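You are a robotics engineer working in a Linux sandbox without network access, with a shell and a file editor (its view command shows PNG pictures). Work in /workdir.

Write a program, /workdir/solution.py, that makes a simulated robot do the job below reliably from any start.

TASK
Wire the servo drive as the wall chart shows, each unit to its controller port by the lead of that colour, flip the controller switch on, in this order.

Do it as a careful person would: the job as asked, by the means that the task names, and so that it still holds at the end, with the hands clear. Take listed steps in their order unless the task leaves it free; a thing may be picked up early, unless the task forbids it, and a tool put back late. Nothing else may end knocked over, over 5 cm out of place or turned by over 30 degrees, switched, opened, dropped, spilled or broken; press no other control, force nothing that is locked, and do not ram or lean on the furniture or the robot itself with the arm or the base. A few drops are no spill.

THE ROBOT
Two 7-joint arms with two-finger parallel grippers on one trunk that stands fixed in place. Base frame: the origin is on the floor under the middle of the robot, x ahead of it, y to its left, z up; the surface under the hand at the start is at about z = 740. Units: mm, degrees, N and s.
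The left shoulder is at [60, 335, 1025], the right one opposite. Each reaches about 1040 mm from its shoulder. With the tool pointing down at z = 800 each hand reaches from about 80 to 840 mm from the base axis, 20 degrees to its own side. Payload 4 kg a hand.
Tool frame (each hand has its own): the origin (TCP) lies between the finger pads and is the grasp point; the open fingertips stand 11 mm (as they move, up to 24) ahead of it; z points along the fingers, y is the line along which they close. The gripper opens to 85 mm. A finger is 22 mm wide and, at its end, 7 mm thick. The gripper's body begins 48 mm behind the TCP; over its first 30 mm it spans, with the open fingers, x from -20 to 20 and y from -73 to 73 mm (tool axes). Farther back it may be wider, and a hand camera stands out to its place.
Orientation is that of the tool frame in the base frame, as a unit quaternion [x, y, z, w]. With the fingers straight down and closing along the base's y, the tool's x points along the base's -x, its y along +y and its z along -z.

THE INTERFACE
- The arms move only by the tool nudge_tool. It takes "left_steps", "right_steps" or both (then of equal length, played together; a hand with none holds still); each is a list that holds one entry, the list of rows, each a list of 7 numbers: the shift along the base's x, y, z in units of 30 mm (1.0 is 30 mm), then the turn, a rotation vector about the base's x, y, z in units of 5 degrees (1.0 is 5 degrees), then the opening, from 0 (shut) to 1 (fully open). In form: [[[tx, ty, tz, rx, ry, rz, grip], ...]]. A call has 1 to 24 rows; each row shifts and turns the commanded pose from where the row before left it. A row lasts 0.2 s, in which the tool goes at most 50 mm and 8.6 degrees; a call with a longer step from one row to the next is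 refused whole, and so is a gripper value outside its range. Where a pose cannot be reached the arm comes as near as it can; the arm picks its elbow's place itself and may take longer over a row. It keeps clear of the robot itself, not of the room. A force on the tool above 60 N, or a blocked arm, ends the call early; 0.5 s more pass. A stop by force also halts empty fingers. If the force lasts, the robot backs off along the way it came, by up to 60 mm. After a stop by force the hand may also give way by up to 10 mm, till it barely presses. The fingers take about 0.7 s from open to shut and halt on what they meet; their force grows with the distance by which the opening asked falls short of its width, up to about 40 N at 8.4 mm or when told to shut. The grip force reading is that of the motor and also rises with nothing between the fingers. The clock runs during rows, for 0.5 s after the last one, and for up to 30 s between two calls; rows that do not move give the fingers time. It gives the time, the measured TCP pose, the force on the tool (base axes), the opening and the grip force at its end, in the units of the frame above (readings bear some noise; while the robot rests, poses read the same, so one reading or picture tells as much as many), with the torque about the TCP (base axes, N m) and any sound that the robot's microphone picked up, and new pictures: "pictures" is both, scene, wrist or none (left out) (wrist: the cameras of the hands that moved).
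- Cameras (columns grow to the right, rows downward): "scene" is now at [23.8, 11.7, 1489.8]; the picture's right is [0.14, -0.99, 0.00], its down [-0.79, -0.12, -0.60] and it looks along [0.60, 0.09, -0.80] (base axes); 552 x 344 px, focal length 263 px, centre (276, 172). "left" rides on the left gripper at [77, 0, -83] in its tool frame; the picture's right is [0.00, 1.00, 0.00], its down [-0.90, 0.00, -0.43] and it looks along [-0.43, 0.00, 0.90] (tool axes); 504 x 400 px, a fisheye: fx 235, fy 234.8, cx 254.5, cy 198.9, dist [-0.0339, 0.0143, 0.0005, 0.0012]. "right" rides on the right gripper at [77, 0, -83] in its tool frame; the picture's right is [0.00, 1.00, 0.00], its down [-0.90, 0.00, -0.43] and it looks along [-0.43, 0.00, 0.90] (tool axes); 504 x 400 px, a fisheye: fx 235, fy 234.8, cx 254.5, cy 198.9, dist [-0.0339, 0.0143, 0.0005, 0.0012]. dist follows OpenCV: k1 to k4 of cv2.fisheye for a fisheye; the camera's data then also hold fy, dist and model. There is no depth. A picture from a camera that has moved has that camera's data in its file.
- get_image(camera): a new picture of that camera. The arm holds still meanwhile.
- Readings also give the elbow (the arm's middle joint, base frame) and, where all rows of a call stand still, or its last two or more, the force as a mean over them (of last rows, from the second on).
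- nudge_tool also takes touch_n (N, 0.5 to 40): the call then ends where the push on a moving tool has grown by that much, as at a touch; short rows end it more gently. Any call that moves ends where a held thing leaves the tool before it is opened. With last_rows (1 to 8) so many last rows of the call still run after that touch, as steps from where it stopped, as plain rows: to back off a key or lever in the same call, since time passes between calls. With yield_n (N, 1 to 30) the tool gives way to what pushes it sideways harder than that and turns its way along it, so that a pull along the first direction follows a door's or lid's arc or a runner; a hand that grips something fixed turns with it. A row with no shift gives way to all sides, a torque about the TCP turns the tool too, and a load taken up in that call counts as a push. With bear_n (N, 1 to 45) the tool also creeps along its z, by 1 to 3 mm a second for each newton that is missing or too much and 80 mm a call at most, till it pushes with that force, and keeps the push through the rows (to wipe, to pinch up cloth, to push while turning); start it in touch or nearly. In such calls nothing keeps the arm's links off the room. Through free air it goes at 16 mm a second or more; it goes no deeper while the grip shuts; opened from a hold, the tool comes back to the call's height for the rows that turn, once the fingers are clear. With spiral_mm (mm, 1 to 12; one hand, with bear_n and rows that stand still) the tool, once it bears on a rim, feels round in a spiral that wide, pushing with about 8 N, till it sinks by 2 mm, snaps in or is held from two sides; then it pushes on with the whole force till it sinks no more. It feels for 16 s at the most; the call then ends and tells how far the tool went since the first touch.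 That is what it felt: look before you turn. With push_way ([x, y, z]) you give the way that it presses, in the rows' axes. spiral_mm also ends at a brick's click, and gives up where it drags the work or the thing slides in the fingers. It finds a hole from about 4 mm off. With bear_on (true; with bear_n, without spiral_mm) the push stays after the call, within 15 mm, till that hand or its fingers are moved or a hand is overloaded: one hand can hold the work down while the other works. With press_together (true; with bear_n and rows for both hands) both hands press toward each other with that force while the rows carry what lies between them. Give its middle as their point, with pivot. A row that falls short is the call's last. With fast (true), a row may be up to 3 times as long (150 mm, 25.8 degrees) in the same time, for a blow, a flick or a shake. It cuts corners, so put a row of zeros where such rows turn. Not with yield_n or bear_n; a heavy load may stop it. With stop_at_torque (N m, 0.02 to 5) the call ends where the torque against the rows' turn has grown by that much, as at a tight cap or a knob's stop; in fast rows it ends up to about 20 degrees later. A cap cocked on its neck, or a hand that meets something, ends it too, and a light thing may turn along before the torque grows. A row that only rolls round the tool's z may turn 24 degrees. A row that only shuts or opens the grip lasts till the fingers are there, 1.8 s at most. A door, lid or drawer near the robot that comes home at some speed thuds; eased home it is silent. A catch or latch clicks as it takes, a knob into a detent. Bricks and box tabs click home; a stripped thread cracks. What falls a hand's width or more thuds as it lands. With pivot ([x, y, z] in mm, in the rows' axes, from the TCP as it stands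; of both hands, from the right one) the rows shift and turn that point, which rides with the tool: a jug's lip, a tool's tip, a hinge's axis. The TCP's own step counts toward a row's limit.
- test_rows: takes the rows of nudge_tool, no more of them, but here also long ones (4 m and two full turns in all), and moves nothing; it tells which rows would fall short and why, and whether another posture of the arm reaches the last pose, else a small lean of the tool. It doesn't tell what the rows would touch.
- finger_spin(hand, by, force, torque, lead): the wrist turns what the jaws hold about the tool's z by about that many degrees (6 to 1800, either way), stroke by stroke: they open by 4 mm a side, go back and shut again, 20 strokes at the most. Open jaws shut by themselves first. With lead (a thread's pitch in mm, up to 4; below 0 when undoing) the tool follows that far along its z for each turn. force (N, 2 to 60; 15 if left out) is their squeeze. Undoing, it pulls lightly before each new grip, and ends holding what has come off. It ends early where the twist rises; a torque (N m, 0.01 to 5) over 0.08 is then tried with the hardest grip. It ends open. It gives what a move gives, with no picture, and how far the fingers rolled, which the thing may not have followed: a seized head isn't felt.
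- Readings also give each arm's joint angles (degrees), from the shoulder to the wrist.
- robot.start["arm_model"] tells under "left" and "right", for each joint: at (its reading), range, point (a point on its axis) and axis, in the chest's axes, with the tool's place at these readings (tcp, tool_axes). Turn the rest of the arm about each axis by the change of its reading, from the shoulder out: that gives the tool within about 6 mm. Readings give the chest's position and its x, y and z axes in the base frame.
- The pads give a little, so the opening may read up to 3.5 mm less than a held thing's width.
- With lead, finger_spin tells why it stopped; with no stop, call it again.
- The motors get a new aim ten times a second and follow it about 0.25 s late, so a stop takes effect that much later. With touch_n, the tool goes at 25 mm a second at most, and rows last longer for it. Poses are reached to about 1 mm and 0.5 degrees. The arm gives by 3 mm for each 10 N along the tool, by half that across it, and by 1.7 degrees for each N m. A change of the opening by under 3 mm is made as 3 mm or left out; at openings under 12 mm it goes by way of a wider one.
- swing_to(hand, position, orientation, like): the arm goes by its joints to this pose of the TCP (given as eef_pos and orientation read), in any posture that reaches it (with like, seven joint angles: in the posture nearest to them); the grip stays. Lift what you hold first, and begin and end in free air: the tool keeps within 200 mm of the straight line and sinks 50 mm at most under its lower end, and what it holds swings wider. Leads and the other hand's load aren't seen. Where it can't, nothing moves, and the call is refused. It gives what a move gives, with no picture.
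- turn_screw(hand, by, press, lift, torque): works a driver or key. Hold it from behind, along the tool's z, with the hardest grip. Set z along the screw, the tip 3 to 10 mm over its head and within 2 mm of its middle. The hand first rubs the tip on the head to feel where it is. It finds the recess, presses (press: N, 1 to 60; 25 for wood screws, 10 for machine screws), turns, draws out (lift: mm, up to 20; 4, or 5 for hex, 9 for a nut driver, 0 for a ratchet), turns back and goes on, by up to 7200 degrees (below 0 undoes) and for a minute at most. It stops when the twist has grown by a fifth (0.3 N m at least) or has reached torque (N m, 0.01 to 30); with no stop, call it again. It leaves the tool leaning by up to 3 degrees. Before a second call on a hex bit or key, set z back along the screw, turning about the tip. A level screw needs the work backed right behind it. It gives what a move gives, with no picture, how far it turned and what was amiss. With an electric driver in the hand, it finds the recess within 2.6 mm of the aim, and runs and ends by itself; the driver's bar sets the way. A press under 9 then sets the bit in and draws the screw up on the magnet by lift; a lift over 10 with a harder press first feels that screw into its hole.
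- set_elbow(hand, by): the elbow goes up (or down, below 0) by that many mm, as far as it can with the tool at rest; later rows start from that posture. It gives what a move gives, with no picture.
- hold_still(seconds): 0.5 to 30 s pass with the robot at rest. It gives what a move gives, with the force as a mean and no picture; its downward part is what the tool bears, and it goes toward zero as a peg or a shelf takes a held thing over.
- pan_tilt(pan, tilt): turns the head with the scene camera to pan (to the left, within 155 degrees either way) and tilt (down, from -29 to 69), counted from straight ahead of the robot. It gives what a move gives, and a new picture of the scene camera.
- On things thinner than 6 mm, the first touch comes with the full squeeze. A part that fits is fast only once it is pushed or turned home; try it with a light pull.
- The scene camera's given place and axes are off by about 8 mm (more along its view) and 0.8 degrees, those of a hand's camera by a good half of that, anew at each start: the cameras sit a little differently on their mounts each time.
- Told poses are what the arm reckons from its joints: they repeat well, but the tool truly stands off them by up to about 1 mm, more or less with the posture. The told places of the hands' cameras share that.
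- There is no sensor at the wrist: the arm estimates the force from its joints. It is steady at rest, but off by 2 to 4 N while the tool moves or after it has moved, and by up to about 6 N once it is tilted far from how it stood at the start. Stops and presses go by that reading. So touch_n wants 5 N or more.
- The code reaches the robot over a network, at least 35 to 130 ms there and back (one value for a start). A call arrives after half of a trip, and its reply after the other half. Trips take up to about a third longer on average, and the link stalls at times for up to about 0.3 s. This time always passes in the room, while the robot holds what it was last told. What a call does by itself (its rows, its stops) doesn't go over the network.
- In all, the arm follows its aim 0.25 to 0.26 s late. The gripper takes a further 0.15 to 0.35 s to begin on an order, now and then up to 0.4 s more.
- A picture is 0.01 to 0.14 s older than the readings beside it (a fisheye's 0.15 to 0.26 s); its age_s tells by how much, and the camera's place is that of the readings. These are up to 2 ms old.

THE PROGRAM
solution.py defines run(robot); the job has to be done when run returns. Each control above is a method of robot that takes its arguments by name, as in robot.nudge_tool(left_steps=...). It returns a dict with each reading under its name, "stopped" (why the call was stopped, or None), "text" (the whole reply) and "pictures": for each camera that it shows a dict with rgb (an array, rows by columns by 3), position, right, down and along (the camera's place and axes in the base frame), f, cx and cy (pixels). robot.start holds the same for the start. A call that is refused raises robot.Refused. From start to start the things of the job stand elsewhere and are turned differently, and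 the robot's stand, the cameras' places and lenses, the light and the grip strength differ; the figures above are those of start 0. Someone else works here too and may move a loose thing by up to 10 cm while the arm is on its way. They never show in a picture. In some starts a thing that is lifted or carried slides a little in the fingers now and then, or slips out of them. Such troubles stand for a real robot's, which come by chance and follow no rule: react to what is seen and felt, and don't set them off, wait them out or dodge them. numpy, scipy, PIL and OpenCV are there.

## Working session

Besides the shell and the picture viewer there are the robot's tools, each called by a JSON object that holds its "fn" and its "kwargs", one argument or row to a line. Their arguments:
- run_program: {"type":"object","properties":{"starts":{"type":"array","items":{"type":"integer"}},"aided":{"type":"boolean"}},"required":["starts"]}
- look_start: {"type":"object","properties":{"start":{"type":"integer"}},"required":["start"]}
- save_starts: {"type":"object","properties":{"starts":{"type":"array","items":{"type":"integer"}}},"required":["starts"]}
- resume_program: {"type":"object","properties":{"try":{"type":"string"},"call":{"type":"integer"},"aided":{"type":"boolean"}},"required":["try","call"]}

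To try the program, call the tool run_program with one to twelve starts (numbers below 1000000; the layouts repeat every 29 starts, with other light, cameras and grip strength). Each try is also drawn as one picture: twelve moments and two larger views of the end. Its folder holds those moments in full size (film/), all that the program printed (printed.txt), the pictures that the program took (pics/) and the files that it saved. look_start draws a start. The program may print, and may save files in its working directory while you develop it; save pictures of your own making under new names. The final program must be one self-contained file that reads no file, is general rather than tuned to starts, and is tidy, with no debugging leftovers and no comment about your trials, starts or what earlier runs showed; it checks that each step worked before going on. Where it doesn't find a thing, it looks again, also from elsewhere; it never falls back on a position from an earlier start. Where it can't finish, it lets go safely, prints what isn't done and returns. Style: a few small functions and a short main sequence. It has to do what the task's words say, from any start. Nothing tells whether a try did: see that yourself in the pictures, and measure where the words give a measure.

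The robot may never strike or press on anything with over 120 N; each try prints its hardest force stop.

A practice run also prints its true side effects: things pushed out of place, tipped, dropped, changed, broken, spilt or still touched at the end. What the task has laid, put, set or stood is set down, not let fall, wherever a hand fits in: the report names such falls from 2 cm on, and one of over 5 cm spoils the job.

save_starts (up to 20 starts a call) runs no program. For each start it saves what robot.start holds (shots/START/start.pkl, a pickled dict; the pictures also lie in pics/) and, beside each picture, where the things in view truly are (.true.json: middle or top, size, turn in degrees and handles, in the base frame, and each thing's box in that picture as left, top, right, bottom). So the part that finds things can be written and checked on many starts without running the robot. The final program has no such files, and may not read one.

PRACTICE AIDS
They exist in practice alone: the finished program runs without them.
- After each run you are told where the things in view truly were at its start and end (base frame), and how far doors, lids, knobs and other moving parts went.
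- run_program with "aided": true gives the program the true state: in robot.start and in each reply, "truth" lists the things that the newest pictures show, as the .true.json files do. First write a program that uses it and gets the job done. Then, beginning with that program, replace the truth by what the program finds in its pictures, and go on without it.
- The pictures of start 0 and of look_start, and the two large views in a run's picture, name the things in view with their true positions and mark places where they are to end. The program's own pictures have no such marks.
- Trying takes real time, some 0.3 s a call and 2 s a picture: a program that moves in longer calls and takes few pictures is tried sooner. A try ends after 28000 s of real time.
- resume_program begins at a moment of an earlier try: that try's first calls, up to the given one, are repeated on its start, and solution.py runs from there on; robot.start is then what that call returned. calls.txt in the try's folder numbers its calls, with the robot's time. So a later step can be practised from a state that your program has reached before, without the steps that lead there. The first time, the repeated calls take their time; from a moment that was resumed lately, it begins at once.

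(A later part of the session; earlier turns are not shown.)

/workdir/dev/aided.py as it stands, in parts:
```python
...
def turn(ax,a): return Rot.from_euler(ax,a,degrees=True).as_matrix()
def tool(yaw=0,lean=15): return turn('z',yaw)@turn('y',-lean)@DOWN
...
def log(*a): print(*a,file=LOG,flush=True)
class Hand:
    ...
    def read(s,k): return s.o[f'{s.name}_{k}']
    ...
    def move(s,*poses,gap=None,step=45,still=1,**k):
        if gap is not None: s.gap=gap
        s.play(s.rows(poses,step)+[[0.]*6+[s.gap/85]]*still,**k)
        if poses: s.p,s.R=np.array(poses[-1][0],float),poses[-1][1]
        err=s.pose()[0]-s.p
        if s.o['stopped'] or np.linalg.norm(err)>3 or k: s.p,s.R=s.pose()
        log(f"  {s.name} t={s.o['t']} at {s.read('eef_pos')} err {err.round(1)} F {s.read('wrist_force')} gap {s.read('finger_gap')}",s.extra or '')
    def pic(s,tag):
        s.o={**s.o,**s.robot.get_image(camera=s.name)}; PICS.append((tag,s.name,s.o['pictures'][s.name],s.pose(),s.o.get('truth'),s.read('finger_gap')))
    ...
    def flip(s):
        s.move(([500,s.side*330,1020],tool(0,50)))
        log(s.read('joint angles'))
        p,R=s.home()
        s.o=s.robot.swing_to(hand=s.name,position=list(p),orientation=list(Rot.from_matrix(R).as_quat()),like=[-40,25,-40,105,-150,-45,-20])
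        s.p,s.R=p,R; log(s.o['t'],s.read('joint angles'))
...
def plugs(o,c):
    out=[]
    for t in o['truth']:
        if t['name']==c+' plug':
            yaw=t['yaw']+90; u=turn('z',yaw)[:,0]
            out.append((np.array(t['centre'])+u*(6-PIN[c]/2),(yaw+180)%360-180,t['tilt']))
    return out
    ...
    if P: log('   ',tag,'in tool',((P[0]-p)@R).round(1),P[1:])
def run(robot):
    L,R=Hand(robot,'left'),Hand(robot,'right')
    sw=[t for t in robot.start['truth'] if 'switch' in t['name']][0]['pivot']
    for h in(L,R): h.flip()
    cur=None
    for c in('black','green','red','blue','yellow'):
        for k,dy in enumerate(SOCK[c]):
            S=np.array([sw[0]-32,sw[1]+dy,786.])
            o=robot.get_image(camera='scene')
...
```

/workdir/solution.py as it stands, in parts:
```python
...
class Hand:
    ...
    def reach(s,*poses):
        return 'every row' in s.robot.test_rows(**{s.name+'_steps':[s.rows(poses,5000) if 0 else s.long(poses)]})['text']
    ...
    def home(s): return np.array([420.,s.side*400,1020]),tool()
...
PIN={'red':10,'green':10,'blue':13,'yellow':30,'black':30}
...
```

View /workdir/tmp/a.png

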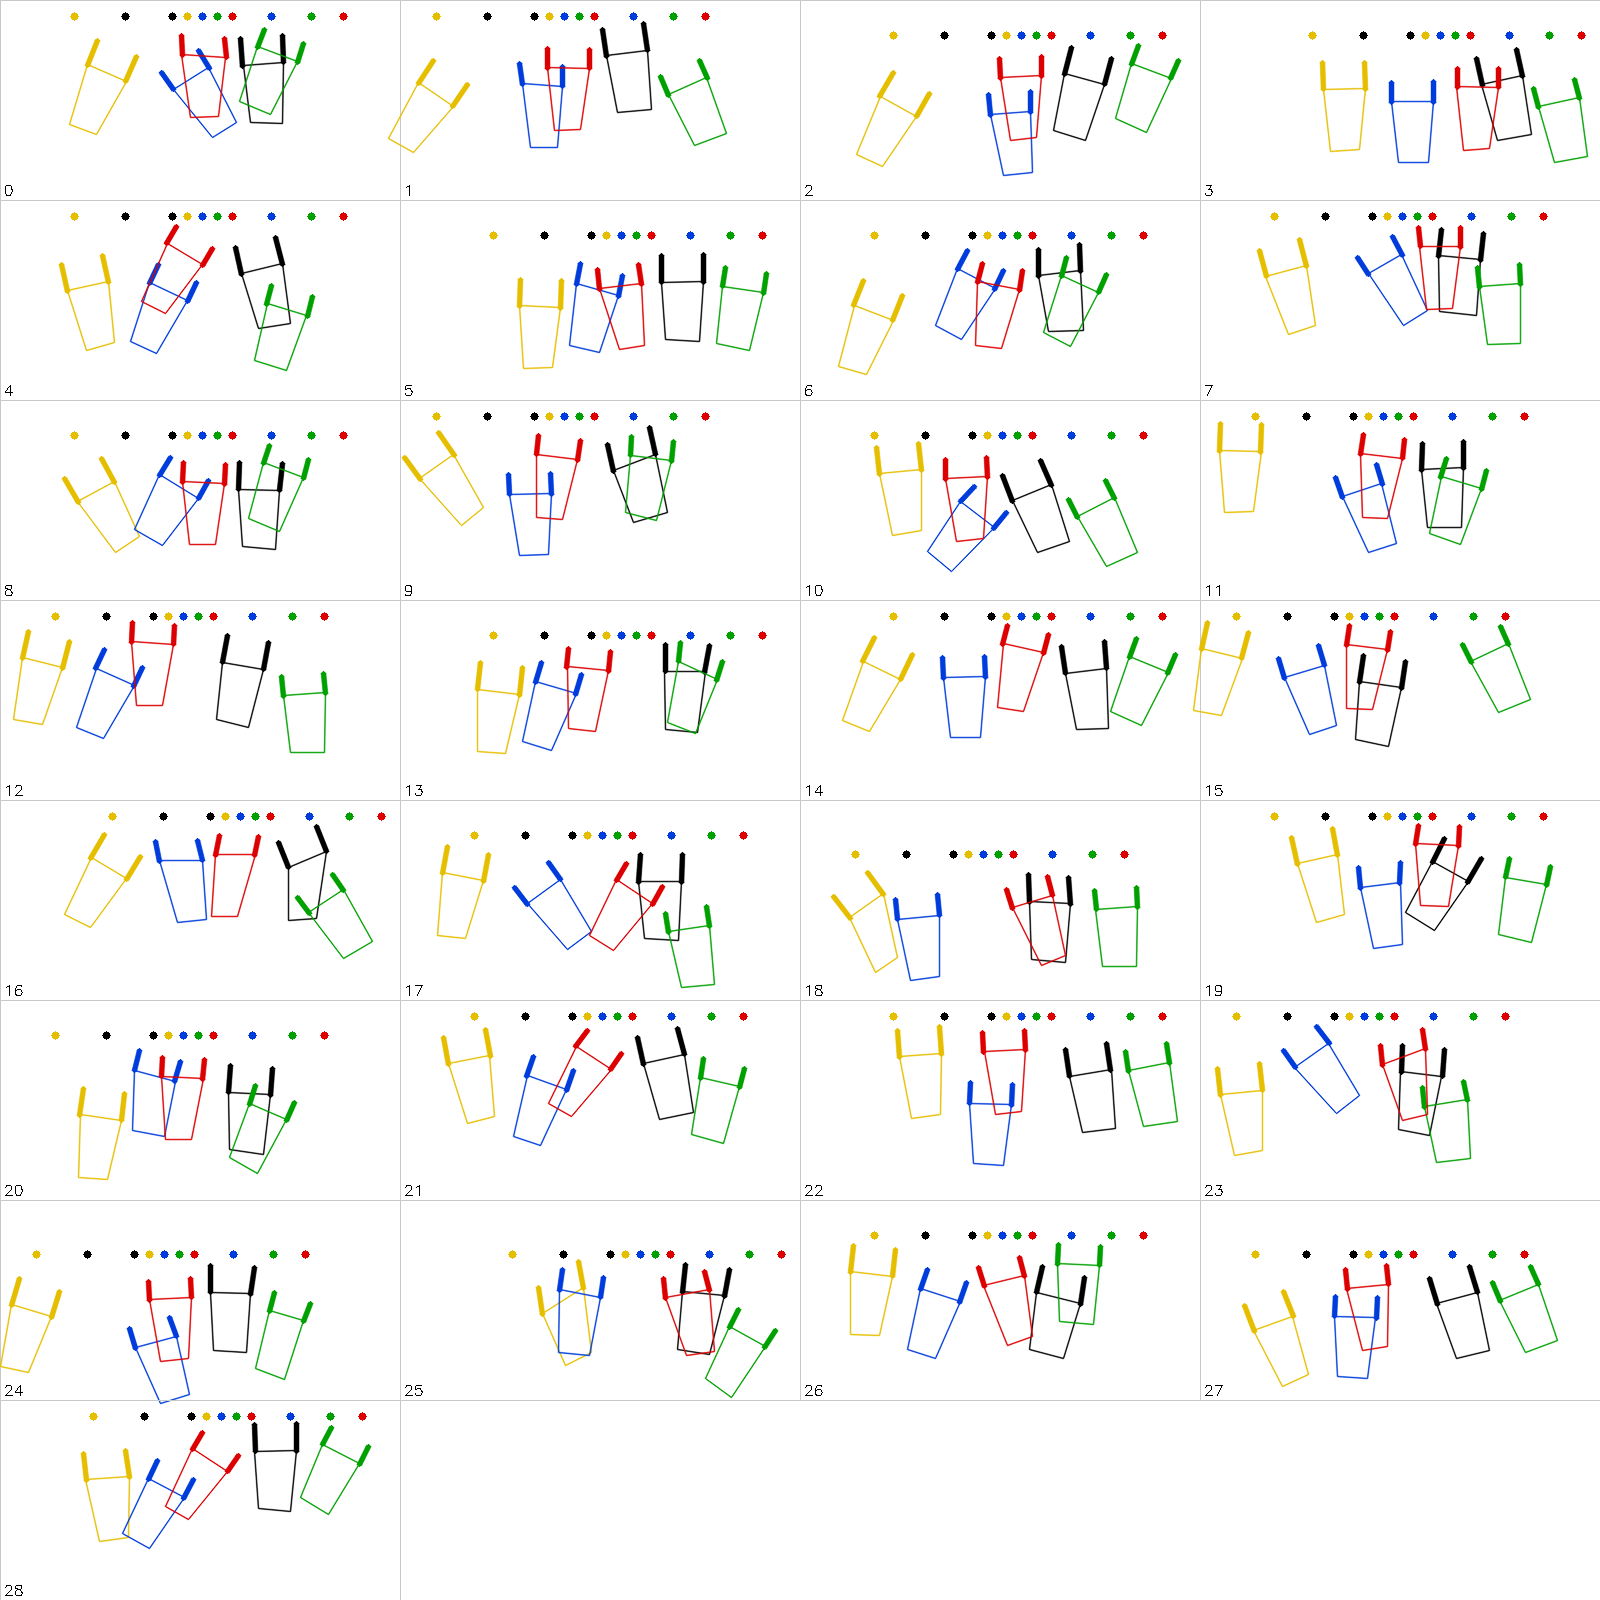

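```bash
cd /workdir; python3 - <<'E'
src=open('dev/aided.py').read()
base=src[:src.index('def run(robot):')]
open('dev/ab.py','w').write(base)
open('solution.py','w').write(base+'''
def state(robot,c):
    o=robot.get_image(camera='scene')
    log('     ',[(q[0].round().tolist(),q[1],q[2]) for q in plugs(o,c)],[t['corners'] for t in o['truth'] if t['name']==c+' lead'])
    return o
def run(robot):
    L,R=Hand(robot,'left'),Hand(robot,'right')
    sw=[t for t in robot.start['truth'] if 'switch' in t['name']][0]['pivot']
    for h in(L,R): h.flip()
    up=np.array([0,0,1.])
    L.move(([480,420,900],turn('x',-70)@tool(0,15)))
    c='black'; o=state(robot,c)
    pos,yaw,_=max(plugs(o,c),key=lambda q:q[0][1])
    u=turn('z',yaw)[:,0]; G=pos-7*u+[0,0,20]; G[2]=max(G[2],770)
    h=R
    h.move((G+up*90,tool(yaw)),(G+up*50,tool(yaw)),gap=32)
    h.move((G,tool(yaw)),step=20); h.move(gap=0)
    for z in(100,200,300,400,470):
        h.move((G*[0,1,1]+[540,0,z],tool(0)),step=25,still=3); state(robot,c); L.pic('lift')
    for z in(400,300,200,100,30):
        h.move((G*[0,1,1]+[540,0,z],tool(0)),step=25,still=3); state(robot,c); L.pic('lower')
    h.move((G*[0,1,1]+[540,0,2],tool(0)),step=25,still=1); h.move(gap=30); h.move((h.p+up*150,tool())); state(robot,c); h.pic('after')
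    K=np.array(sw)+[0,0,0.]
    h.move((K+[-60,0,130],tool(0)),gap=30,still=2); h.pic('knob')
    h.move((K+[0,0,80],tool(0,0)),still=2); h.pic('knob')
    h.move((K+[0,0,29],tool(0,0)),step=15); h.move(gap=0); h.pic('knob')
    for a in (-30,-60,-80,-90):
        h.move((K+[0,0,29],tool(a,0)),still=2); log(h.read('moment'),[t['now'] for t in robot.get_image(camera='right')['truth'] if 'switch' in t['name']])
    h.move(gap=30); h.move((K+[0,0,100],tool(-90,0))); h.move((K+[-60,0,130],tool(0)),still=2); h.pic('knob')
    pickle.dump(PICS,open('log.pkl','wb'))
''')
E
```

```text
(no output)
```

{"fn": "run_program", "kwargs": {
  "starts": [14],
  "aided": true
}}

```text
start 14: the program ran to its end; ended at 90 s after 63 calls; force stops 0; side effects: none; picture: runs/008_start14/film.png
truly, at the start (base frame, mm): black lead middle [444.0, -213.0, 744.0]; black plug middle [568.0, -141.0, 748.0], turned -81.0 degrees; black plug middle [581.0, -251.0, 748.0], turned -85.0 degrees; yellow lead middle [452.0, 379.0, 743.0]; yellow plug middle [596.0, 372.0, 748.0], turned -115.0 degrees; yellow plug middle [549.0, 272.0, 748.0], turned -115.0 degrees; blue lead middle [425.0, 118.0, 743.0]; blue plug middle [548.0, 176.0, 747.0], turned -89.0 degrees; blue plug middle [550.0, 66.0, 747.0], turned -89.0 degrees; green lead middle [466.0, -328.0, 744.0]; green plug middle [600.0, -323.0, 747.0], turned -111.0 degrees; green plug middle [558.0, -425.0, 747.0], turned -111.0 degrees; red lead middle [504.0, -14.0, 743.0]; red plug middle [635.0, 13.0, 747.0], turned -103.0 degrees; red plug middle [611.0, -95.0, 747.0], turned -103.0 degrees; controller switch middle [715.0, -90.0, 848.0], turned to 0.0 degrees (shut 0.0, open 90.0)
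truly, at the end (base frame, mm): black lead middle [425.0, -194.0, 747.0]; black plug middle [555.0, -143.0, 749.0], turned -88.0 degrees; black plug middle [431.0, -101.0, 748.0], turned 11.0 degrees; yellow lead middle [452.0, 379.0, 743.0]; yellow plug middle [596.0, 372.0, 748.0], turned -115.0 degrees; yellow plug middle [549.0, 272.0, 748.0], turned -115.0 degrees; blue lead middle [425.0, 118.0, 743.0]; blue plug middle [548.0, 176.0, 747.0], turned -89.0 degrees; blue plug middle [550.0, 66.0, 747.0], turned -89.0 degrees; green lead middle [496.0, -283.0, 743.0]; green plug middle [611.0, -306.0, 747.0], turned -139.0 degrees; green plug middle [559.0, -423.0, 747.0], turned -134.0 degrees; red lead middle [504.0, -14.0, 743.0]; red plug middle [635.0, 13.0, 747.0], turned -103.0 degrees; red plug middle [611.0, -95.0, 747.0], turned -103.0 degrees; controller switch middle [715.0, -90.0, 848.0], turned to 90.0 degrees (shut 0.0, open 90.0)
truly, parts that move: controller switch turns from 0 (shut) to 90 (open) degrees: 0 at the start, 0 to 90 on the way, 90 at the end
```

```bash
cd /workdir; cut -c1-260 runs/008_start14/log.txt | grep -v '^  right' ; grep '^  right' runs/008_start14/log.txt | tail -9 | cut -c1-200; python3 - <<'E'
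import pickle,cv2,numpy as np
L=pickle.load(open('runs/008_start14/log.pkl','rb'))
ims=[l[2]['rgb'][...,::-1] for l in L]
ims=[np.rot90(i,1)[:,:] if k<10 else i for k,i in enumerate(ims)]
ims=[cv2.resize(i,(400,400)) for i in ims]+[np.zeros((400,400,3),np.uint8)]
cv2.imwrite('tmp/a.png',np.vstack([np.hstack(ims[k:k+4]) for k in range(0,16,4)]))
E
```

```text
  left t=5.7 at [499.8, 330.1, 1019.9] err [-0.2  0.1 -0.1] F [-1.2, 0.2, 1.5] gap 85.2 
[-69.9, 41.4, -107.3, 136.6, 100.6, 55.3, 86.3]
20.2 [-88.3, 7.9, -80.2, 112.2, -173.1, -51.6, 5.9]
[-13.2, -1.8, -12.0, 137.4, 14.0, -5.5, 166.5]
33.4 [-88.2, 7.8, -80.0, 112.3, -173.2, -51.6, 5.7]
  left t=35.9 at [479.9, 419.3, 900.4] err [-0.1 -0.7  0.4] F [-0.3, 0.4, -0.3] gap 85.2 
      [([559.0, -142.0, 748.0], 9.0, 90), ([572.0, -252.0, 748.0], 5.0, 90)] [[[385.0, -175.0, 742.0], [388.0, -260.0, 747.0], [547.0, -253.0, 748.0], [534.0, -146.0, 748.0]]]
      [([547.0, -143.0, 848.0], 0.0, 90), ([572.0, -252.0, 748.0], 5.0, 90)] [[[391.0, -172.0, 779.0], [397.0, -262.0, 750.0], [548.0, -253.0, 748.0], [522.0, -143.0, 848.0]]]
      [([547.0, -143.0, 948.0], 0.0, 90), ([575.0, -259.0, 749.0], 6.0, 90)] [[[413.0, -169.0, 850.0], [416.0, -244.0, 766.0], [550.0, -261.0, 749.0], [522.0, -143.0, 948.0]]]
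      [([548.0, -143.0, 1048.0], 0.0, 90), ([587.0, -261.0, 748.0], -101.0, 88)] [[[449.0, -152.0, 930.0], [509.0, -246.0, 761.0], [551.0, -263.0, 749.0], [523.0, -143.0, 1048.0]]]
      [([548.0, -143.0, 1149.0], 0.0, 90), ([590.0, -263.0, 764.0], -166.0, 50)] [[[489.0, -152.0, 1096.0], [558.0, -252.0, 786.0], [558.0, -252.0, 786.0], [523.0, -143.0, 1149.0]]]
      [([548.0, -143.0, 1218.0], 0.0, 90), ([563.0, -231.0, 807.0], -165.0, 19)] [[[491.0, -151.0, 1159.0], [546.0, -225.0, 839.0], [546.0, -225.0, 839.0], [523.0, -143.0, 1218.0]]]
      [([547.0, -143.0, 1148.0], 0.0, 90), ([453.0, -100.0, 763.0], -135.0, 52)] [[[430.0, -138.0, 953.0], [440.0, -164.0, 856.0], [522.0, -143.0, 1148.0], [522.0, -143.0, 1148.0]]]
      [([548.0, -143.0, 1048.0], 0.0, 90), ([438.0, -101.0, 750.0], -96.0, 78)] [[[371.0, -190.0, 899.0], [373.0, -204.0, 858.0], [523.0, -143.0, 1048.0], [523.0, -143.0, 1048.0]]]
      [([547.0, -143.0, 948.0], 0.0, 90), ([427.0, -107.0, 748.0], 15.0, 90)] [[[388.0, -234.0, 848.0], [406.0, -258.0, 807.0], [522.0, -143.0, 948.0], [441.0, -139.0, 748.0]]]
      [([548.0, -143.0, 848.0], 0.0, 90), ([433.0, -113.0, 749.0], 106.0, 90)] [[[373.0, -233.0, 777.0], [405.0, -265.0, 757.0], [523.0, -143.0, 848.0], [440.0, -136.0, 749.0]]]
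      [([547.0, -143.0, 778.0], 0.0, 90), ([432.0, -111.0, 748.0], 105.0, 90)] [[[367.0, -227.0, 742.0], [404.0, -264.0, 744.0], [522.0, -143.0, 778.0], [439.0, -135.0, 748.0]]]
      [([546.0, -143.0, 749.0], 2.0, 80), ([433.0, -110.0, 748.0], 101.0, 90)] [[[365.0, -227.0, 742.0], [406.0, -266.0, 744.0], [522.0, -145.0, 755.0], [438.0, -134.0, 748.0]]]
[-0.17, -0.38, 0.03] [29.9]
[0.05, 0.35, 0.06] [60.3]
[0.07, -0.05, 0.15] [80.3]
[0.19, 0.06, 0.51] [90.0]
  right t=72.4 at [714.8, -89.9, 866.5] err [-0.2  0.1 -0.5] F [-0.3, 0.7, 2.5] gap 30.0 
  right t=74.6 at [714.9, -89.8, 867.5] err [-0.1  0.2  0.5] F [0.6, 0.6, 6.1] gap 12.0 
  right t=76.5 at [714.8, -89.9, 867.5] err [-0.2  0.1  0.5] F [-1.5, 1.1, 4.7] gap 12.0 
  right t=78.3 at [714.8, -89.9, 867.5] err [-0.2  0.1  0.5] F [0.3, 0.0, 6.6] gap 12.0 
  right t=80.0 at [714.7, -89.9, 867.5] err [-0.3  0.1  0.5] F [-0.3, 0.0, 6.5] gap 12.0 ['heard: click']
  right t=81.5 at [714.7, -90.0, 867.4] err [-0.3  0.   0.4] F [-1.1, -0.1, 5.4] gap 12.0 
  right t=84.4 at [714.9, -89.9, 868.7] err [-0.1  0.1  1.7] F [-1.6, -0.1, 0.0] gap 29.5 
  right t=86.3 at [715.4, -89.9, 936.8] err [ 0.4  0.1 -1.2] F [1.1, -0.9, 2.1] gap 29.5 
  right t=89.7 at [655.3, -90.0, 967.6] err [ 0.3  0.  -0.4] F [0.7, -0.4, 0.7] gap 29.5 
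```

View /workdir/tmp/a.png

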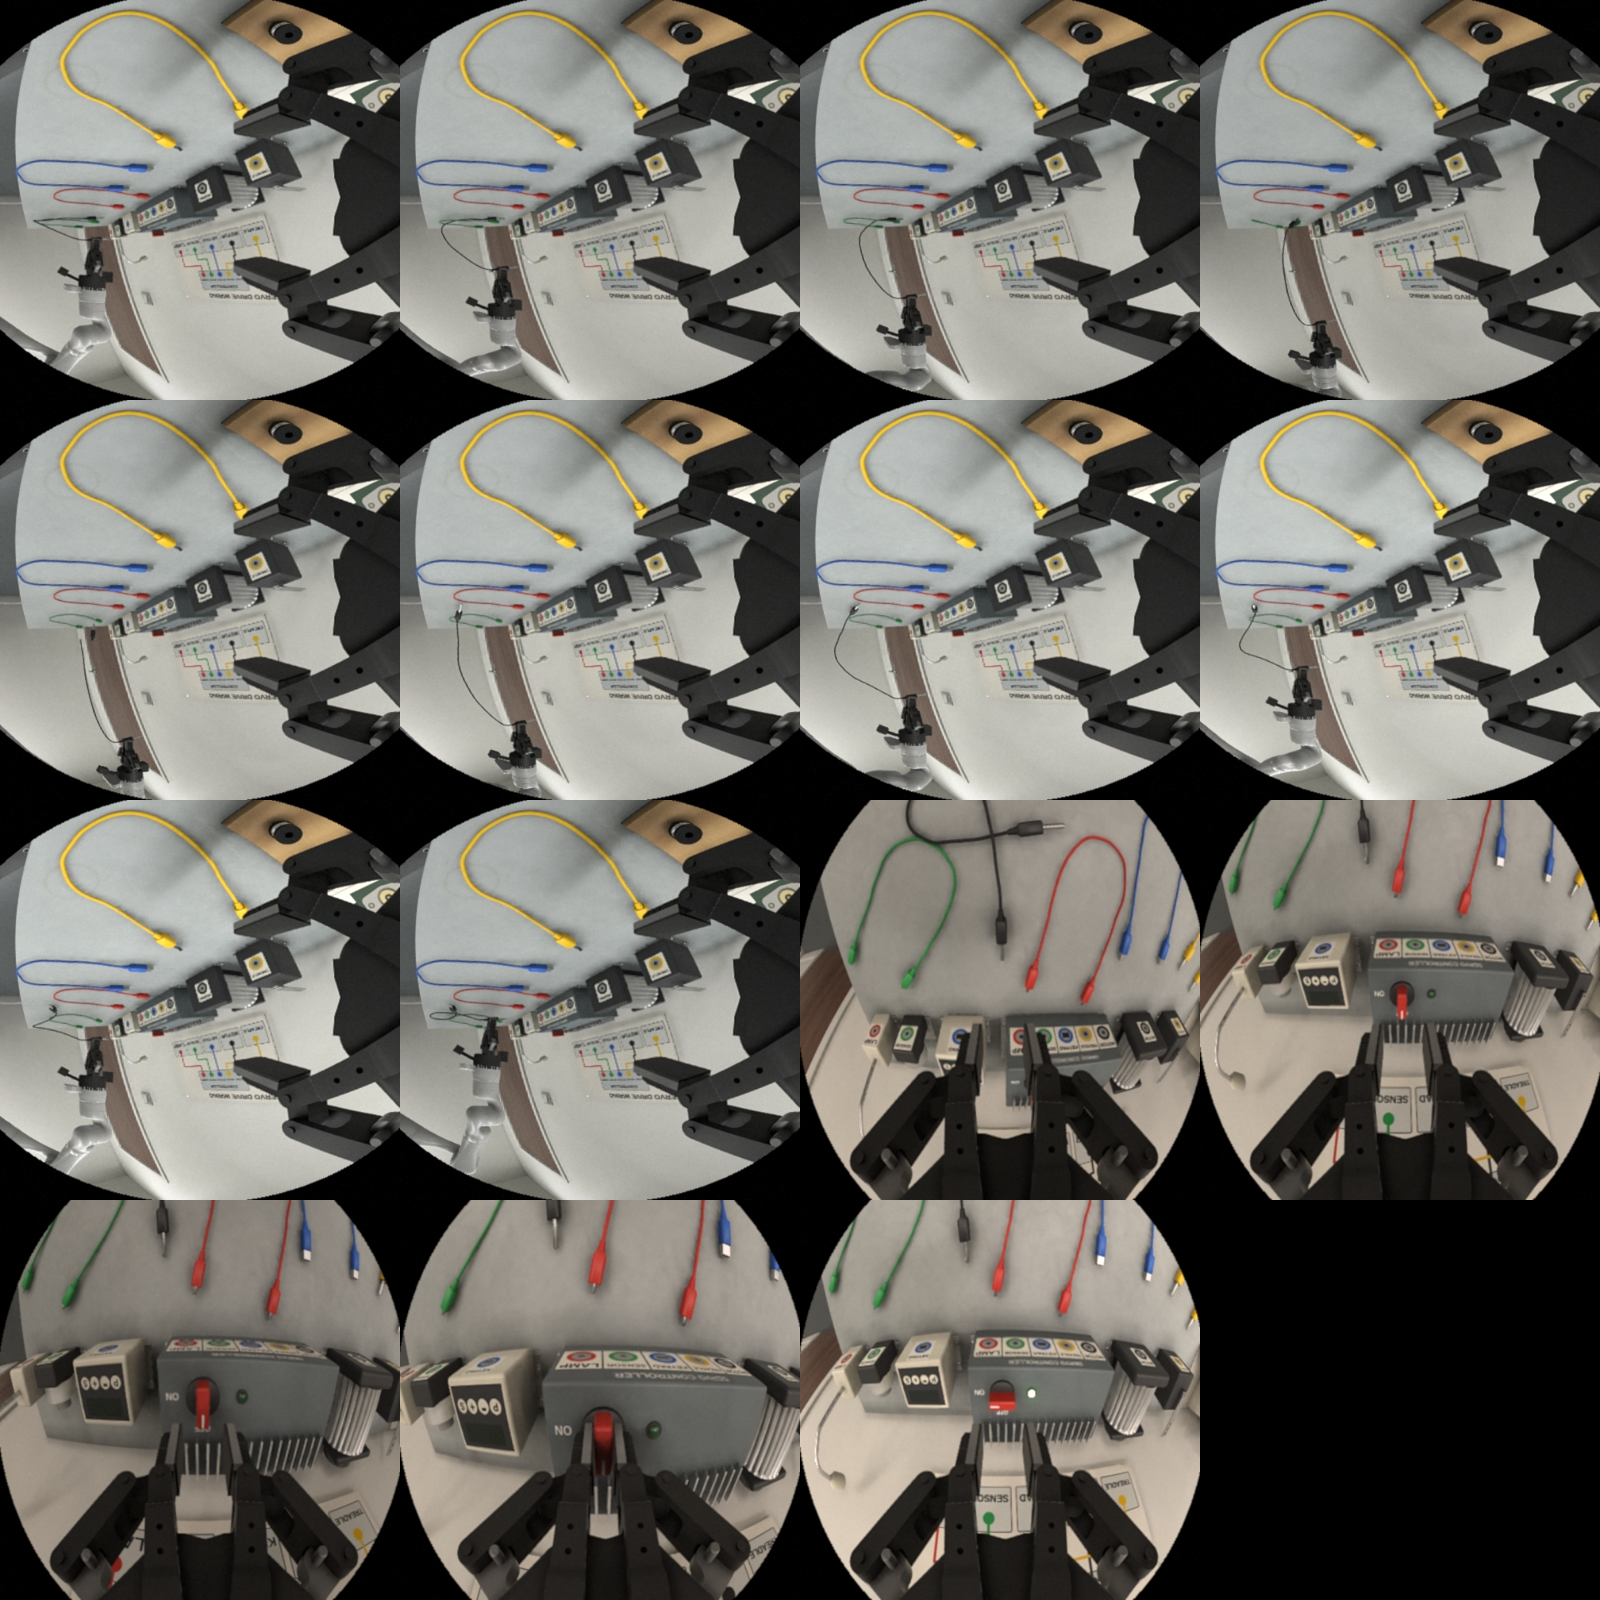

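```bash
cd /workdir; python3 - <<'E'
base=open('dev/ab.py').read()
open('solution.py','w').write(base+'''
def run(robot):
    L,R=Hand(robot,'left'),Hand(robot,'right')
    sw=np.array([t for t in robot.start['truth'] if 'switch' in t['name']][0]['pivot'])
    face=sw[0]-32
    P=[(c,)+q for c in PIN for q in plugs(robot.start,c)]
    for h in(L,R): h.flip()
    for h in(L,R):
        for y in(280,90):
            h.move(([430,h.side*y,960],tool(0,45)),still=2); h.pic('far')
        for dy,views in (((330 if h is L else -230),((-30,0),(0,-30),(30,0),(0,30))),((100 if h is L else 0),((-30*h.side,0),(0,-30*h.side),(15*h.side,0)))):
            S=np.array([face,sw[1]+dy,786])
            for yaw,roll in views:
                Q=turn('z',yaw)@turn('x',roll); pose=(S+Q@[-74,0,65],Q@tool())
                ok=h.reach(pose); log('cal',dy,yaw,roll,ok)
                if ok: h.move(pose,still=2); h.pic('cal')
        for dx,y in((-150,-10),(-230,130),(-150,270),(-230,410)):
            h.move(([face+dx,h.side*y,940],tool(0,5)),still=2); h.pic('map')
        for c,pos,yaw,_ in sorted([q for q in P if q[1][1]*h.side>0],key=lambda q:-q[1][1]*h.side)[::2]:
            for d,lean in(([0,60,110],15),([0,-60,110],15),([20,0,130],-5)):
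                h.move((pos+d,tool(0,lean)),gap=32,still=2); h.pic('plug '+c)
        h.move(h.home())
    pickle.dump((sw,P,PICS),open('log.pkl','wb'))
''')
E
```

```text
(no output)
```

{"fn": "run_program", "kwargs": {
  "starts": [29,33,35,42,54,52],
  "aided": true
}}

```text
start 29: the program ran to its end; ended at 120 s after 96 calls; force stops 0; side effects: none; picture: runs/009_start29/film.png
truly, at the start (base frame, mm): black lead middle [460.0, -147.0, 745.0]; black plug middle [588.0, -84.0, 748.0], turned -86.0 degrees; black plug middle [597.0, -192.0, 748.0], turned -89.0 degrees; yellow lead middle [444.0, 310.0, 743.0]; yellow plug middle [587.0, 309.0, 748.0], turned -113.0 degrees; yellow plug middle [544.0, 207.0, 748.0], turned -113.0 degrees; blue lead middle [437.0, -3.0, 744.0]; blue plug middle [513.0, 112.0, 748.0], turned -55.0 degrees; blue plug middle [570.0, 16.0, 747.0], turned -59.0 degrees; green lead middle [493.0, -141.0, 743.0]; green plug middle [625.0, -134.0, 747.0], turned -111.0 degrees; green plug middle [587.0, -238.0, 747.0], turned -110.0 degrees; red lead middle [481.0, 15.0, 744.0]; red plug middle [606.0, 74.0, 747.0], turned -89.0 degrees; red plug middle [600.0, -40.0, 747.0], turned -84.0 degrees; controller switch middle [715.0, -40.0, 848.0], turned to 0.0 degrees (shut 0.0, open 90.0)
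truly, at the end (base frame, mm): black lead middle [460.0, -147.0, 745.0]; black plug middle [588.0, -84.0, 748.0], turned -86.0 degrees; black plug middle [597.0, -192.0, 748.0], turned -89.0 degrees; yellow lead middle [444.0, 310.0, 743.0]; yellow plug middle [587.0, 309.0, 748.0], turned -113.0 degrees; yellow plug middle [544.0, 207.0, 748.0], turned -113.0 degrees; blue lead middle [437.0, -3.0, 744.0]; blue plug middle [513.0, 112.0, 748.0], turned -55.0 degrees; blue plug middle [570.0, 16.0, 747.0], turned -59.0 degrees; green lead middle [493.0, -141.0, 743.0]; green plug middle [625.0, -134.0, 747.0], turned -111.0 degrees; green plug middle [587.0, -238.0, 747.0], turned -110.0 degrees; red lead middle [481.0, 15.0, 744.0]; red plug middle [606.0, 74.0, 747.0], turned -89.0 degrees; red plug middle [600.0, -40.0, 747.0], turned -84.0 degrees; controller switch middle [715.0, -40.0, 848.0], turned to 0.0 degrees (shut 0.0, open 90.0)
truly, parts that move: controller switch turns from 0 (shut) to 90 (open) degrees: 0 at the start, 0 to 0 on the way, 0 at the end

start 33: the program ran to its end; ended at 103 s after 90 calls; force stops 0; side effects: none; picture: runs/009_start33/film.png
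truly, at the start (base frame, mm): black lead middle [451.0, -160.0, 743.0]; black plug middle [566.0, -75.0, 748.0], turned -76.0 degrees; black plug middle [592.0, -182.0, 748.0], turned -76.0 degrees; yellow lead middle [403.0, 301.0, 743.0]; yellow plug middle [521.0, 382.0, 748.0], turned -78.0 degrees; yellow plug middle [544.0, 275.0, 748.0], turned -78.0 degrees; blue lead middle [396.0, 150.0, 744.0]; blue plug middle [532.0, 147.0, 748.0], turned -116.0 degrees; blue plug middle [485.0, 47.0, 747.0], turned -115.0 degrees; green lead middle [344.0, -176.0, 738.0]; green plug middle [476.0, -156.0, 748.0], turned -105.0 degrees; green plug middle [446.0, -262.0, 747.0], turned -105.0 degrees; red lead middle [500.0, 116.0, 743.0]; red plug middle [633.0, 101.0, 747.0], turned -121.0 degrees; red plug middle [577.0, 7.0, 747.0], turned -121.0 degrees; controller switch middle [715.0, -40.0, 848.0], turned to 0.0 degrees (shut 0.0, open 90.0)
truly, at the end (base frame, mm): black lead middle [451.0, -160.0, 743.0]; black plug middle [566.0, -75.0, 748.0], turned -76.0 degrees; black plug middle [592.0, -182.0, 748.0], turned -76.0 degrees; yellow lead middle [403.0, 301.0, 743.0]; yellow plug middle [521.0, 382.0, 748.0], turned -78.0 degrees; yellow plug middle [544.0, 275.0, 748.0], turned -78.0 degrees; blue lead middle [396.0, 150.0, 744.0]; blue plug middle [532.0, 147.0, 748.0], turned -116.0 degrees; blue plug middle [485.0, 47.0, 747.0], turned -115.0 degrees; green lead middle [344.0, -176.0, 738.0]; green plug middle [476.0, -156.0, 748.0], turned -105.0 degrees; green plug middle [446.0, -262.0, 747.0], turned -105.0 degrees; red lead middle [500.0, 116.0, 743.0]; red plug middle [633.0, 101.0, 747.0], turned -121.0 degrees; red plug middle [577.0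, 7.0, 747.0], turned -121.0 degrees; controller switch middle [715.0, -40.0, 848.0], turned to 0.0 degrees (shut 0.0, open 90.0)
truly, parts that move: controller switch turns from 0 (shut) to 90 (open) degrees: 0 at the start, 0 to 0 on the way, 0 at the end

start 35: the program ran to its end; ended at 120 s after 96 calls; force stops 0; side effects: none; picture: runs/009_start35/film.png
truly, at the start (base frame, mm): black lead middle [436.0, -142.0, 744.0]; black plug middle [561.0, -76.0, 748.0], turned -90.0 degrees; black plug middle [574.0, -185.0, 748.0], turned -88.0 degrees; yellow lead middle [338.0, 393.0, 743.0]; yellow plug middle [481.0, 398.0, 748.0], turned -111.0 degrees; yellow plug middle [442.0, 295.0, 748.0], turned -111.0 degrees; blue lead middle [432.0, 134.0, 744.0]; blue plug middle [568.0, 126.0, 747.0], turned -118.0 degrees; blue plug middle [516.0, 27.0, 747.0], turned -115.0 degrees; green lead middle [414.0, -148.0, 746.0]; green plug middle [551.0, -142.0, 747.0], turned -105.0 degrees; green plug middle [506.0, -243.0, 747.0], turned -112.0 degrees; red lead middle [405.0, 47.0, 743.0]; red plug middle [535.0, 79.0, 747.0], turned -105.0 degrees; red plug middle [514.0, -29.0, 747.0], turned -101.0 degrees; controller switch middle [665.0, -40.0, 848.0], turned to 0.0 degrees (shut 0.0, open 90.0)
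truly, at the end (base frame, mm): black lead middle [436.0, -142.0, 744.0]; black plug middle [561.0, -76.0, 748.0], turned -90.0 degrees; black plug middle [574.0, -185.0, 748.0], turned -88.0 degrees; yellow lead middle [338.0, 393.0, 743.0]; yellow plug middle [481.0, 398.0, 748.0], turned -111.0 degrees; yellow plug middle [442.0, 295.0, 748.0], turned -111.0 degrees; blue lead middle [432.0, 134.0, 744.0]; blue plug middle [568.0, 126.0, 747.0], turned -118.0 degrees; blue plug middle [516.0, 27.0, 747.0], turned -115.0 degrees; green lead middle [414.0, -148.0, 746.0]; green plug middle [551.0, -142.0, 747.0], turned -105.0 degrees; green plug middle [506.0, -243.0, 747.0], turned -112.0 degrees; red lead middle [405.0, 47.0, 743.0]; red plug middle [535.0, 79.0, 747.0], turned -105.0 degrees; red plug middle [514.0, -29.0, 747.0], turned -101.0 degrees; controller switch middle [665.0, -40.0, 848.0], turned to 0.0 degrees (shut 0.0, open 90.0)
truly, parts that move: controller switch turns from 0 (shut) to 90 (open) degrees: 0 at the start, 0 to 0 on the way, 0 at the end

start 42: the program ran to its end; ended at 119 s after 90 calls; force stops 0; side effects: none; picture: runs/009_start42/film.png
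truly, at the start (base frame, mm): black lead middle [439.0, -193.0, 743.0]; black plug middle [573.0, -146.0, 748.0], turned -92.0 degrees; black plug middle [570.0, -256.0, 748.0], turned -100.0 degrees; yellow lead middle [387.0, 306.0, 743.0]; yellow plug middle [526.0, 344.0, 748.0], turned -97.0 degrees; yellow plug middle [512.0, 235.0, 748.0], turned -97.0 degrees; blue lead middle [401.0, 173.0, 743.0]; blue plug middle [535.0, 187.0, 747.0], turned -107.0 degrees; blue plug middle [503.0, 82.0, 747.0], turned -106.0 degrees; green lead middle [447.0, -202.0, 744.0]; green plug middle [589.0, -183.0, 747.0], turned -97.0 degrees; green plug middle [539.0, -288.0, 747.0], turned -106.0 degrees; red lead middle [448.0, 67.0, 744.0]; red plug middle [574.0, 111.0, 747.0], turned -95.0 degrees; red plug middle [565.0, 2.0, 747.0], turned -95.0 degrees; controller switch middle [665.0, -90.0, 848.0], turned to 0.0 degrees (shut 0.0, open 90.0)
truly, at the end (base frame, mm): black lead middle [439.0, -193.0, 743.0]; black plug middle [573.0, -146.0, 748.0], turned -92.0 degrees; black plug middle [570.0, -256.0, 748.0], turned -100.0 degrees; yellow lead middle [387.0, 306.0, 743.0]; yellow plug middle [526.0, 344.0, 748.0], turned -97.0 degrees; yellow plug middle [512.0, 235.0, 748.0], turned -97.0 degrees; blue lead middle [401.0, 173.0, 743.0]; blue plug middle [535.0, 187.0, 747.0], turned -107.0 degrees; blue plug middle [503.0, 82.0, 747.0], turned -106.0 degrees; green lead middle [447.0, -202.0, 744.0]; green plug middle [589.0, -183.0, 747.0], turned -97.0 degrees; green plug middle [539.0, -288.0, 747.0], turned -106.0 degrees; red lead middle [448.0, 67.0, 744.0]; red plug middle [574.0, 111.0, 747.0], turned -95.0 degrees; red plug middle [565.0,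 2.0, 747.0], turned -95.0 degrees; controller switch middle [665.0, -90.0, 848.0], turned to 0.0 degrees (shut 0.0, open 90.0)
truly, parts that move: controller switch turns from 0 (shut) to 90 (open) degrees: 0 at the start, 0 to 0 on the way, 0 at the end

start 54: the program ran to its end; ended at 111 s after 90 calls; force stops 0; side effects: none; picture: runs/009_start54/film.png
truly, at the start (base frame, mm): black lead middle [383.0, -230.0, 744.0]; black plug middle [520.0, -195.0, 748.0], turned -95.0 degrees; black plug middle [509.0, -308.0, 748.0], turned -101.0 degrees; yellow lead middle [367.0, 97.0, 743.0]; yellow plug middle [461.0, 183.0, 748.0], turned -80.0 degrees; yellow plug middle [528.0, 77.0, 748.0], turned -79.0 degrees; blue lead middle [383.0, 91.0, 744.0]; blue plug middle [515.0, 129.0, 747.0], turned -97.0 degrees; blue plug middle [496.0, 20.0, 747.0], turned -98.0 degrees; green lead middle [281.0, -314.0, 743.0]; green plug middle [415.0, -326.0, 747.0], turned -117.0 degrees; green plug middle [361.0, -421.0, 747.0], turned -123.0 degrees; red lead middle [384.0, -224.0, 745.0]; red plug middle [493.0, -143.0, 747.0], turned -84.0 degrees; red plug middle [513.0, -256.0, 747.0], turned -76.0 degrees; controller switch middle [615.0, -140.0, 848.0], turned to 0.0 degrees (shut 0.0, open 90.0)
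truly, at the end (base frame, mm): black lead middle [383.0, -230.0, 744.0]; black plug middle [520.0, -195.0, 748.0], turned -95.0 degrees; black plug middle [509.0, -308.0, 748.0], turned -101.0 degrees; yellow lead middle [367.0, 97.0, 743.0]; yellow plug middle [461.0, 183.0, 748.0], turned -80.0 degrees; yellow plug middle [528.0, 77.0, 748.0], turned -79.0 degrees; blue lead middle [383.0, 91.0, 744.0]; blue plug middle [515.0, 129.0, 747.0], turned -97.0 degrees; blue plug middle [496.0, 20.0, 747.0], turned -98.0 degrees; green lead middle [281.0, -314.0, 743.0]; green plug middle [415.0, -326.0, 747.0], turned -117.0 degrees; green plug middle [361.0, -421.0, 747.0], turned -123.0 degrees; red lead middle [384.0, -224.0, 745.0]; red plug middle [493.0, -143.0, 747.0], turned -84.0 degrees; red plug middle [513.0, -256.0, 747.0], turned -76.0 degrees; controller switch middle [615.0, -140.0, 848.0], turned to 0.0 degrees (shut 0.0, open 90.0)
truly, parts that move: controller switch turns from 0 (shut) to 90 (open) degrees: 0 at the start, 0 to 0 on the way, 0 at the end

start 52: the program ran to its end; ended at 111 s after 94 calls; force stops 0; side effects: none; picture: runs/009_start52/film.png
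truly, at the start (base frame, mm): black lead middle [434.0, -20.0, 744.0]; black plug middle [571.0, 21.0, 748.0], turned -95.0 degrees; black plug middle [560.0, -88.0, 748.0], turned -96.0 degrees; yellow lead middle [385.0, 433.0, 743.0]; yellow plug middle [511.0, 502.0, 748.0], turned -84.0 degrees; yellow plug middle [523.0, 393.0, 748.0], turned -84.0 degrees; blue lead middle [501.0, 201.0, 743.0]; blue plug middle [570.0, 318.0, 747.0], turned -54.0 degrees; blue plug middle [634.0, 229.0, 747.0], turned -54.0 degrees; green lead middle [358.0, -109.0, 742.0]; green plug middle [470.0, -36.0, 747.0], turned -84.0 degrees; green plug middle [487.0, -146.0, 747.0], turned -80.0 degrees; red lead middle [482.0, -3.0, 743.0]; red plug middle [581.0, 74.0, 747.0], turned -84.0 degrees; red plug middle [622.0, -37.0, 747.0], turned -82.0 degrees; controller switch middle [715.0, 60.0, 848.0], turned to 0.0 degrees (shut 0.0, open 90.0)
truly, at the end (base frame, mm): black lead middle [434.0, -20.0, 744.0]; black plug middle [571.0, 21.0, 748.0], turned -95.0 degrees; black plug middle [560.0, -88.0, 748.0], turned -96.0 degrees; yellow lead middle [385.0, 433.0, 743.0]; yellow plug middle [511.0, 502.0, 748.0], turned -84.0 degrees; yellow plug middle [523.0, 393.0, 748.0], turned -84.0 degrees; blue lead middle [501.0, 201.0, 743.0]; blue plug middle [570.0, 318.0, 747.0], turned -54.0 degrees; blue plug middle [634.0, 229.0, 747.0], turned -54.0 degrees; green lead middle [358.0, -109.0, 742.0]; green plug middle [470.0, -36.0, 747.0], turned -84.0 degrees; green plug middle [487.0, -146.0, 747.0], turned -80.0 degrees; red lead middle [482.0, -3.0, 743.0]; red plug middle [581.0, 74.0, 747.0], turned -84.0 degrees; red plug middle [622.0, -37.0, 747.0], turned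 -82.0 degrees; controller switch middle [715.0, 60.0, 848.0], turned to 0.0 degrees (shut 0.0, open 90.0)
truly, parts that move: controller switch turns from 0 (shut) to 90 (open) degrees: 0 at the start, 0 to 0 on the way, 0 at the end
```

```bash
cd /workdir; grep -h '^cal' runs/009_*/log.txt | sort | uniq -c; grep -h -i 'stop\|short' runs/009_*/log.txt | cut -c1-250| head; cat > tmp/mont.py <<'E'
import pickle,cv2,numpy as np,sys
def mont(ims,cols,out='tmp/a.png',s=1):
    ims=[cv2.resize(np.ascontiguousarray(i),None,fx=s,fy=s,interpolation=cv2.INTER_AREA if s<1 else cv2.INTER_CUBIC) for i in ims]
    ims=[np.dstack([i]*3) if i.ndim==2 else i for i in ims]
    ims=[(i.clip(0,1)*255).astype(np.uint8) if i.dtype!=np.uint8 else i for i in ims]
    h=max(i.shape[0] for i in ims); w=max(i.shape[1] for i in ims)
    M=np.zeros((-(-len(ims)//cols)*h,cols*w,3),np.uint8)
    for k,i in enumerate(ims): M[k//cols*h:k//cols*h+i.shape[0],k%cols*w:k%cols*w+i.shape[1]]=i
    cv2.imwrite(out,M[...,::-1])
E
python3 - <<'E'
import sys; sys.path.insert(0,'tmp')
from mont import *
sw,P,L=pickle.load(open('runs/009_start35/log.pkl','rb'))
mont([l[2]['rgb'][:300] for l in L if l[1]=='right'][:18],3)
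E
```

```text
      6 cal -230 -30 0 True
      6 cal -230 0 -30 True
      6 cal -230 0 30 False
      6 cal -230 30 0 False
      6 cal 0 -15 0 True
      6 cal 0 0 30 False
      6 cal 0 30 0 False
      6 cal 100 -30 0 True
      6 cal 100 0 -30 True
      5 cal 100 15 0 False
      1 cal 100 15 0 True
      5 cal 330 -30 0 False
      1 cal 330 -30 0 True
      6 cal 330 0 -30 True
      6 cal 330 0 30 True
      6 cal 330 30 0 True
  left t=33.9 at [428.6, 300.4, 970.3] err [-1.4 20.4 10.3] F [-1.7, 1.1, -0.1] gap 85.3 ['left hand out of reach, approached as far as the arm can: row 4 (row 4: joint 4 at its end (1 is at the shoulder); short by 22.0 mm and 5.0 degrees)']
  left t=78.2 at [582.5, -4.9, 869.8] err [ -7.1 -20.6  -7.2] F [-2.1, -0.4, -1.2] gap 32.4 ['left hand out of reach, approached as far as the arm can: row 3 (row 3: joint 7 at its end (1 is at the shoulder); short by 23.0 mm and 7.0 degrees)']
  right t=85.1 at [428.1, -299.9, 970.4] err [ -1.9 -19.9  10.4] F [-0.3, -1.5, -1.8] gap 85.3 ['right hand out of reach, approached as far as the arm can: row 4 (row 4: joint 3, 4 at its end (1 is at the shoulder); short by 22.0 mm and 5.0 degrees)'
  right t=98.4 at [551.7, 2.0, 916.8] err [ 18.7  -8.  -23.2] F [-0.4, 0.0, -0.7] gap 85.3 ['right hand out of reach, approached as far as the arm can: row 3 (row 3: joint 3, 5 at its end (1 is at the shoulder); short by 30.0 mm and 6.0 degrees)']
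  right t=100.0 at [476.9, -96.8, 934.2] err [23.9 33.2 -5.8] F [0.6, 1.1, -1.4] gap 85.3 ['right hand out of reach, approached as far as the arm can: row 4 (row 4: joint 3, 5 at its end (1 is at the shoulder); short by 41.0 mm and 4.0 degrees)']
  right t=101.4 at [505.1, -189.2, 936.4] err [-27.9  80.8  -3.6] F [-1.1, 1.1, -0.7] gap 85.3 ['right hand out of reach, approached as far as the arm can: row 3 (row 3: joint 3, 5 at its end (1 is at the shoulder); short by 13.0 mm and 3.0 degrees)'
  right t=102.8 at [480.3, -289.3, 938.5] err [ 27.3 120.7  -1.5] F [0.5, 1.7, 0.4] gap 85.3 ['right hand out of reach, approached as far as the arm can: row 3 (row 3: joint 3, 5 at its end (1 is at the shoulder); short by 10.0 mm and 3.0 degrees)']
  right t=106.1 at [587.3, -237.6, 856.3] err [-0.6 60.7 -0.7] F [0.6, 1.9, 0.7] gap 32.4 ['right hand out of reach, approached as far as the arm can: row 2 (row 2: joint 3, 5 at its end (1 is at the shoulder); short by 22.0 mm and 2.0 degrees)']
  right t=107.2 at [589.9, -236.7, 858.8] err [-18.    1.6 -18.2] F [-0.1, 0.3, 0.6] gap 32.4 ['right hand out of reach, approached as far as the arm can: row 1 (row 1: joint 3, 5 at its end (1 is at the shoulder); short by 5.0 mm and 4.0 degrees)']
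  right t=112.1 at [625.1, -192.5, 857.6] err [-20.8 -58.1 -19.4] F [0.5, 0.8, -1.0] gap 32.4 ['right hand out of reach, approached as far as the arm can: row 1 (row 1: joint 3, 5 at its end (1 is at the shoulder); short by 22.0 mm and 8.0 degrees)']
```

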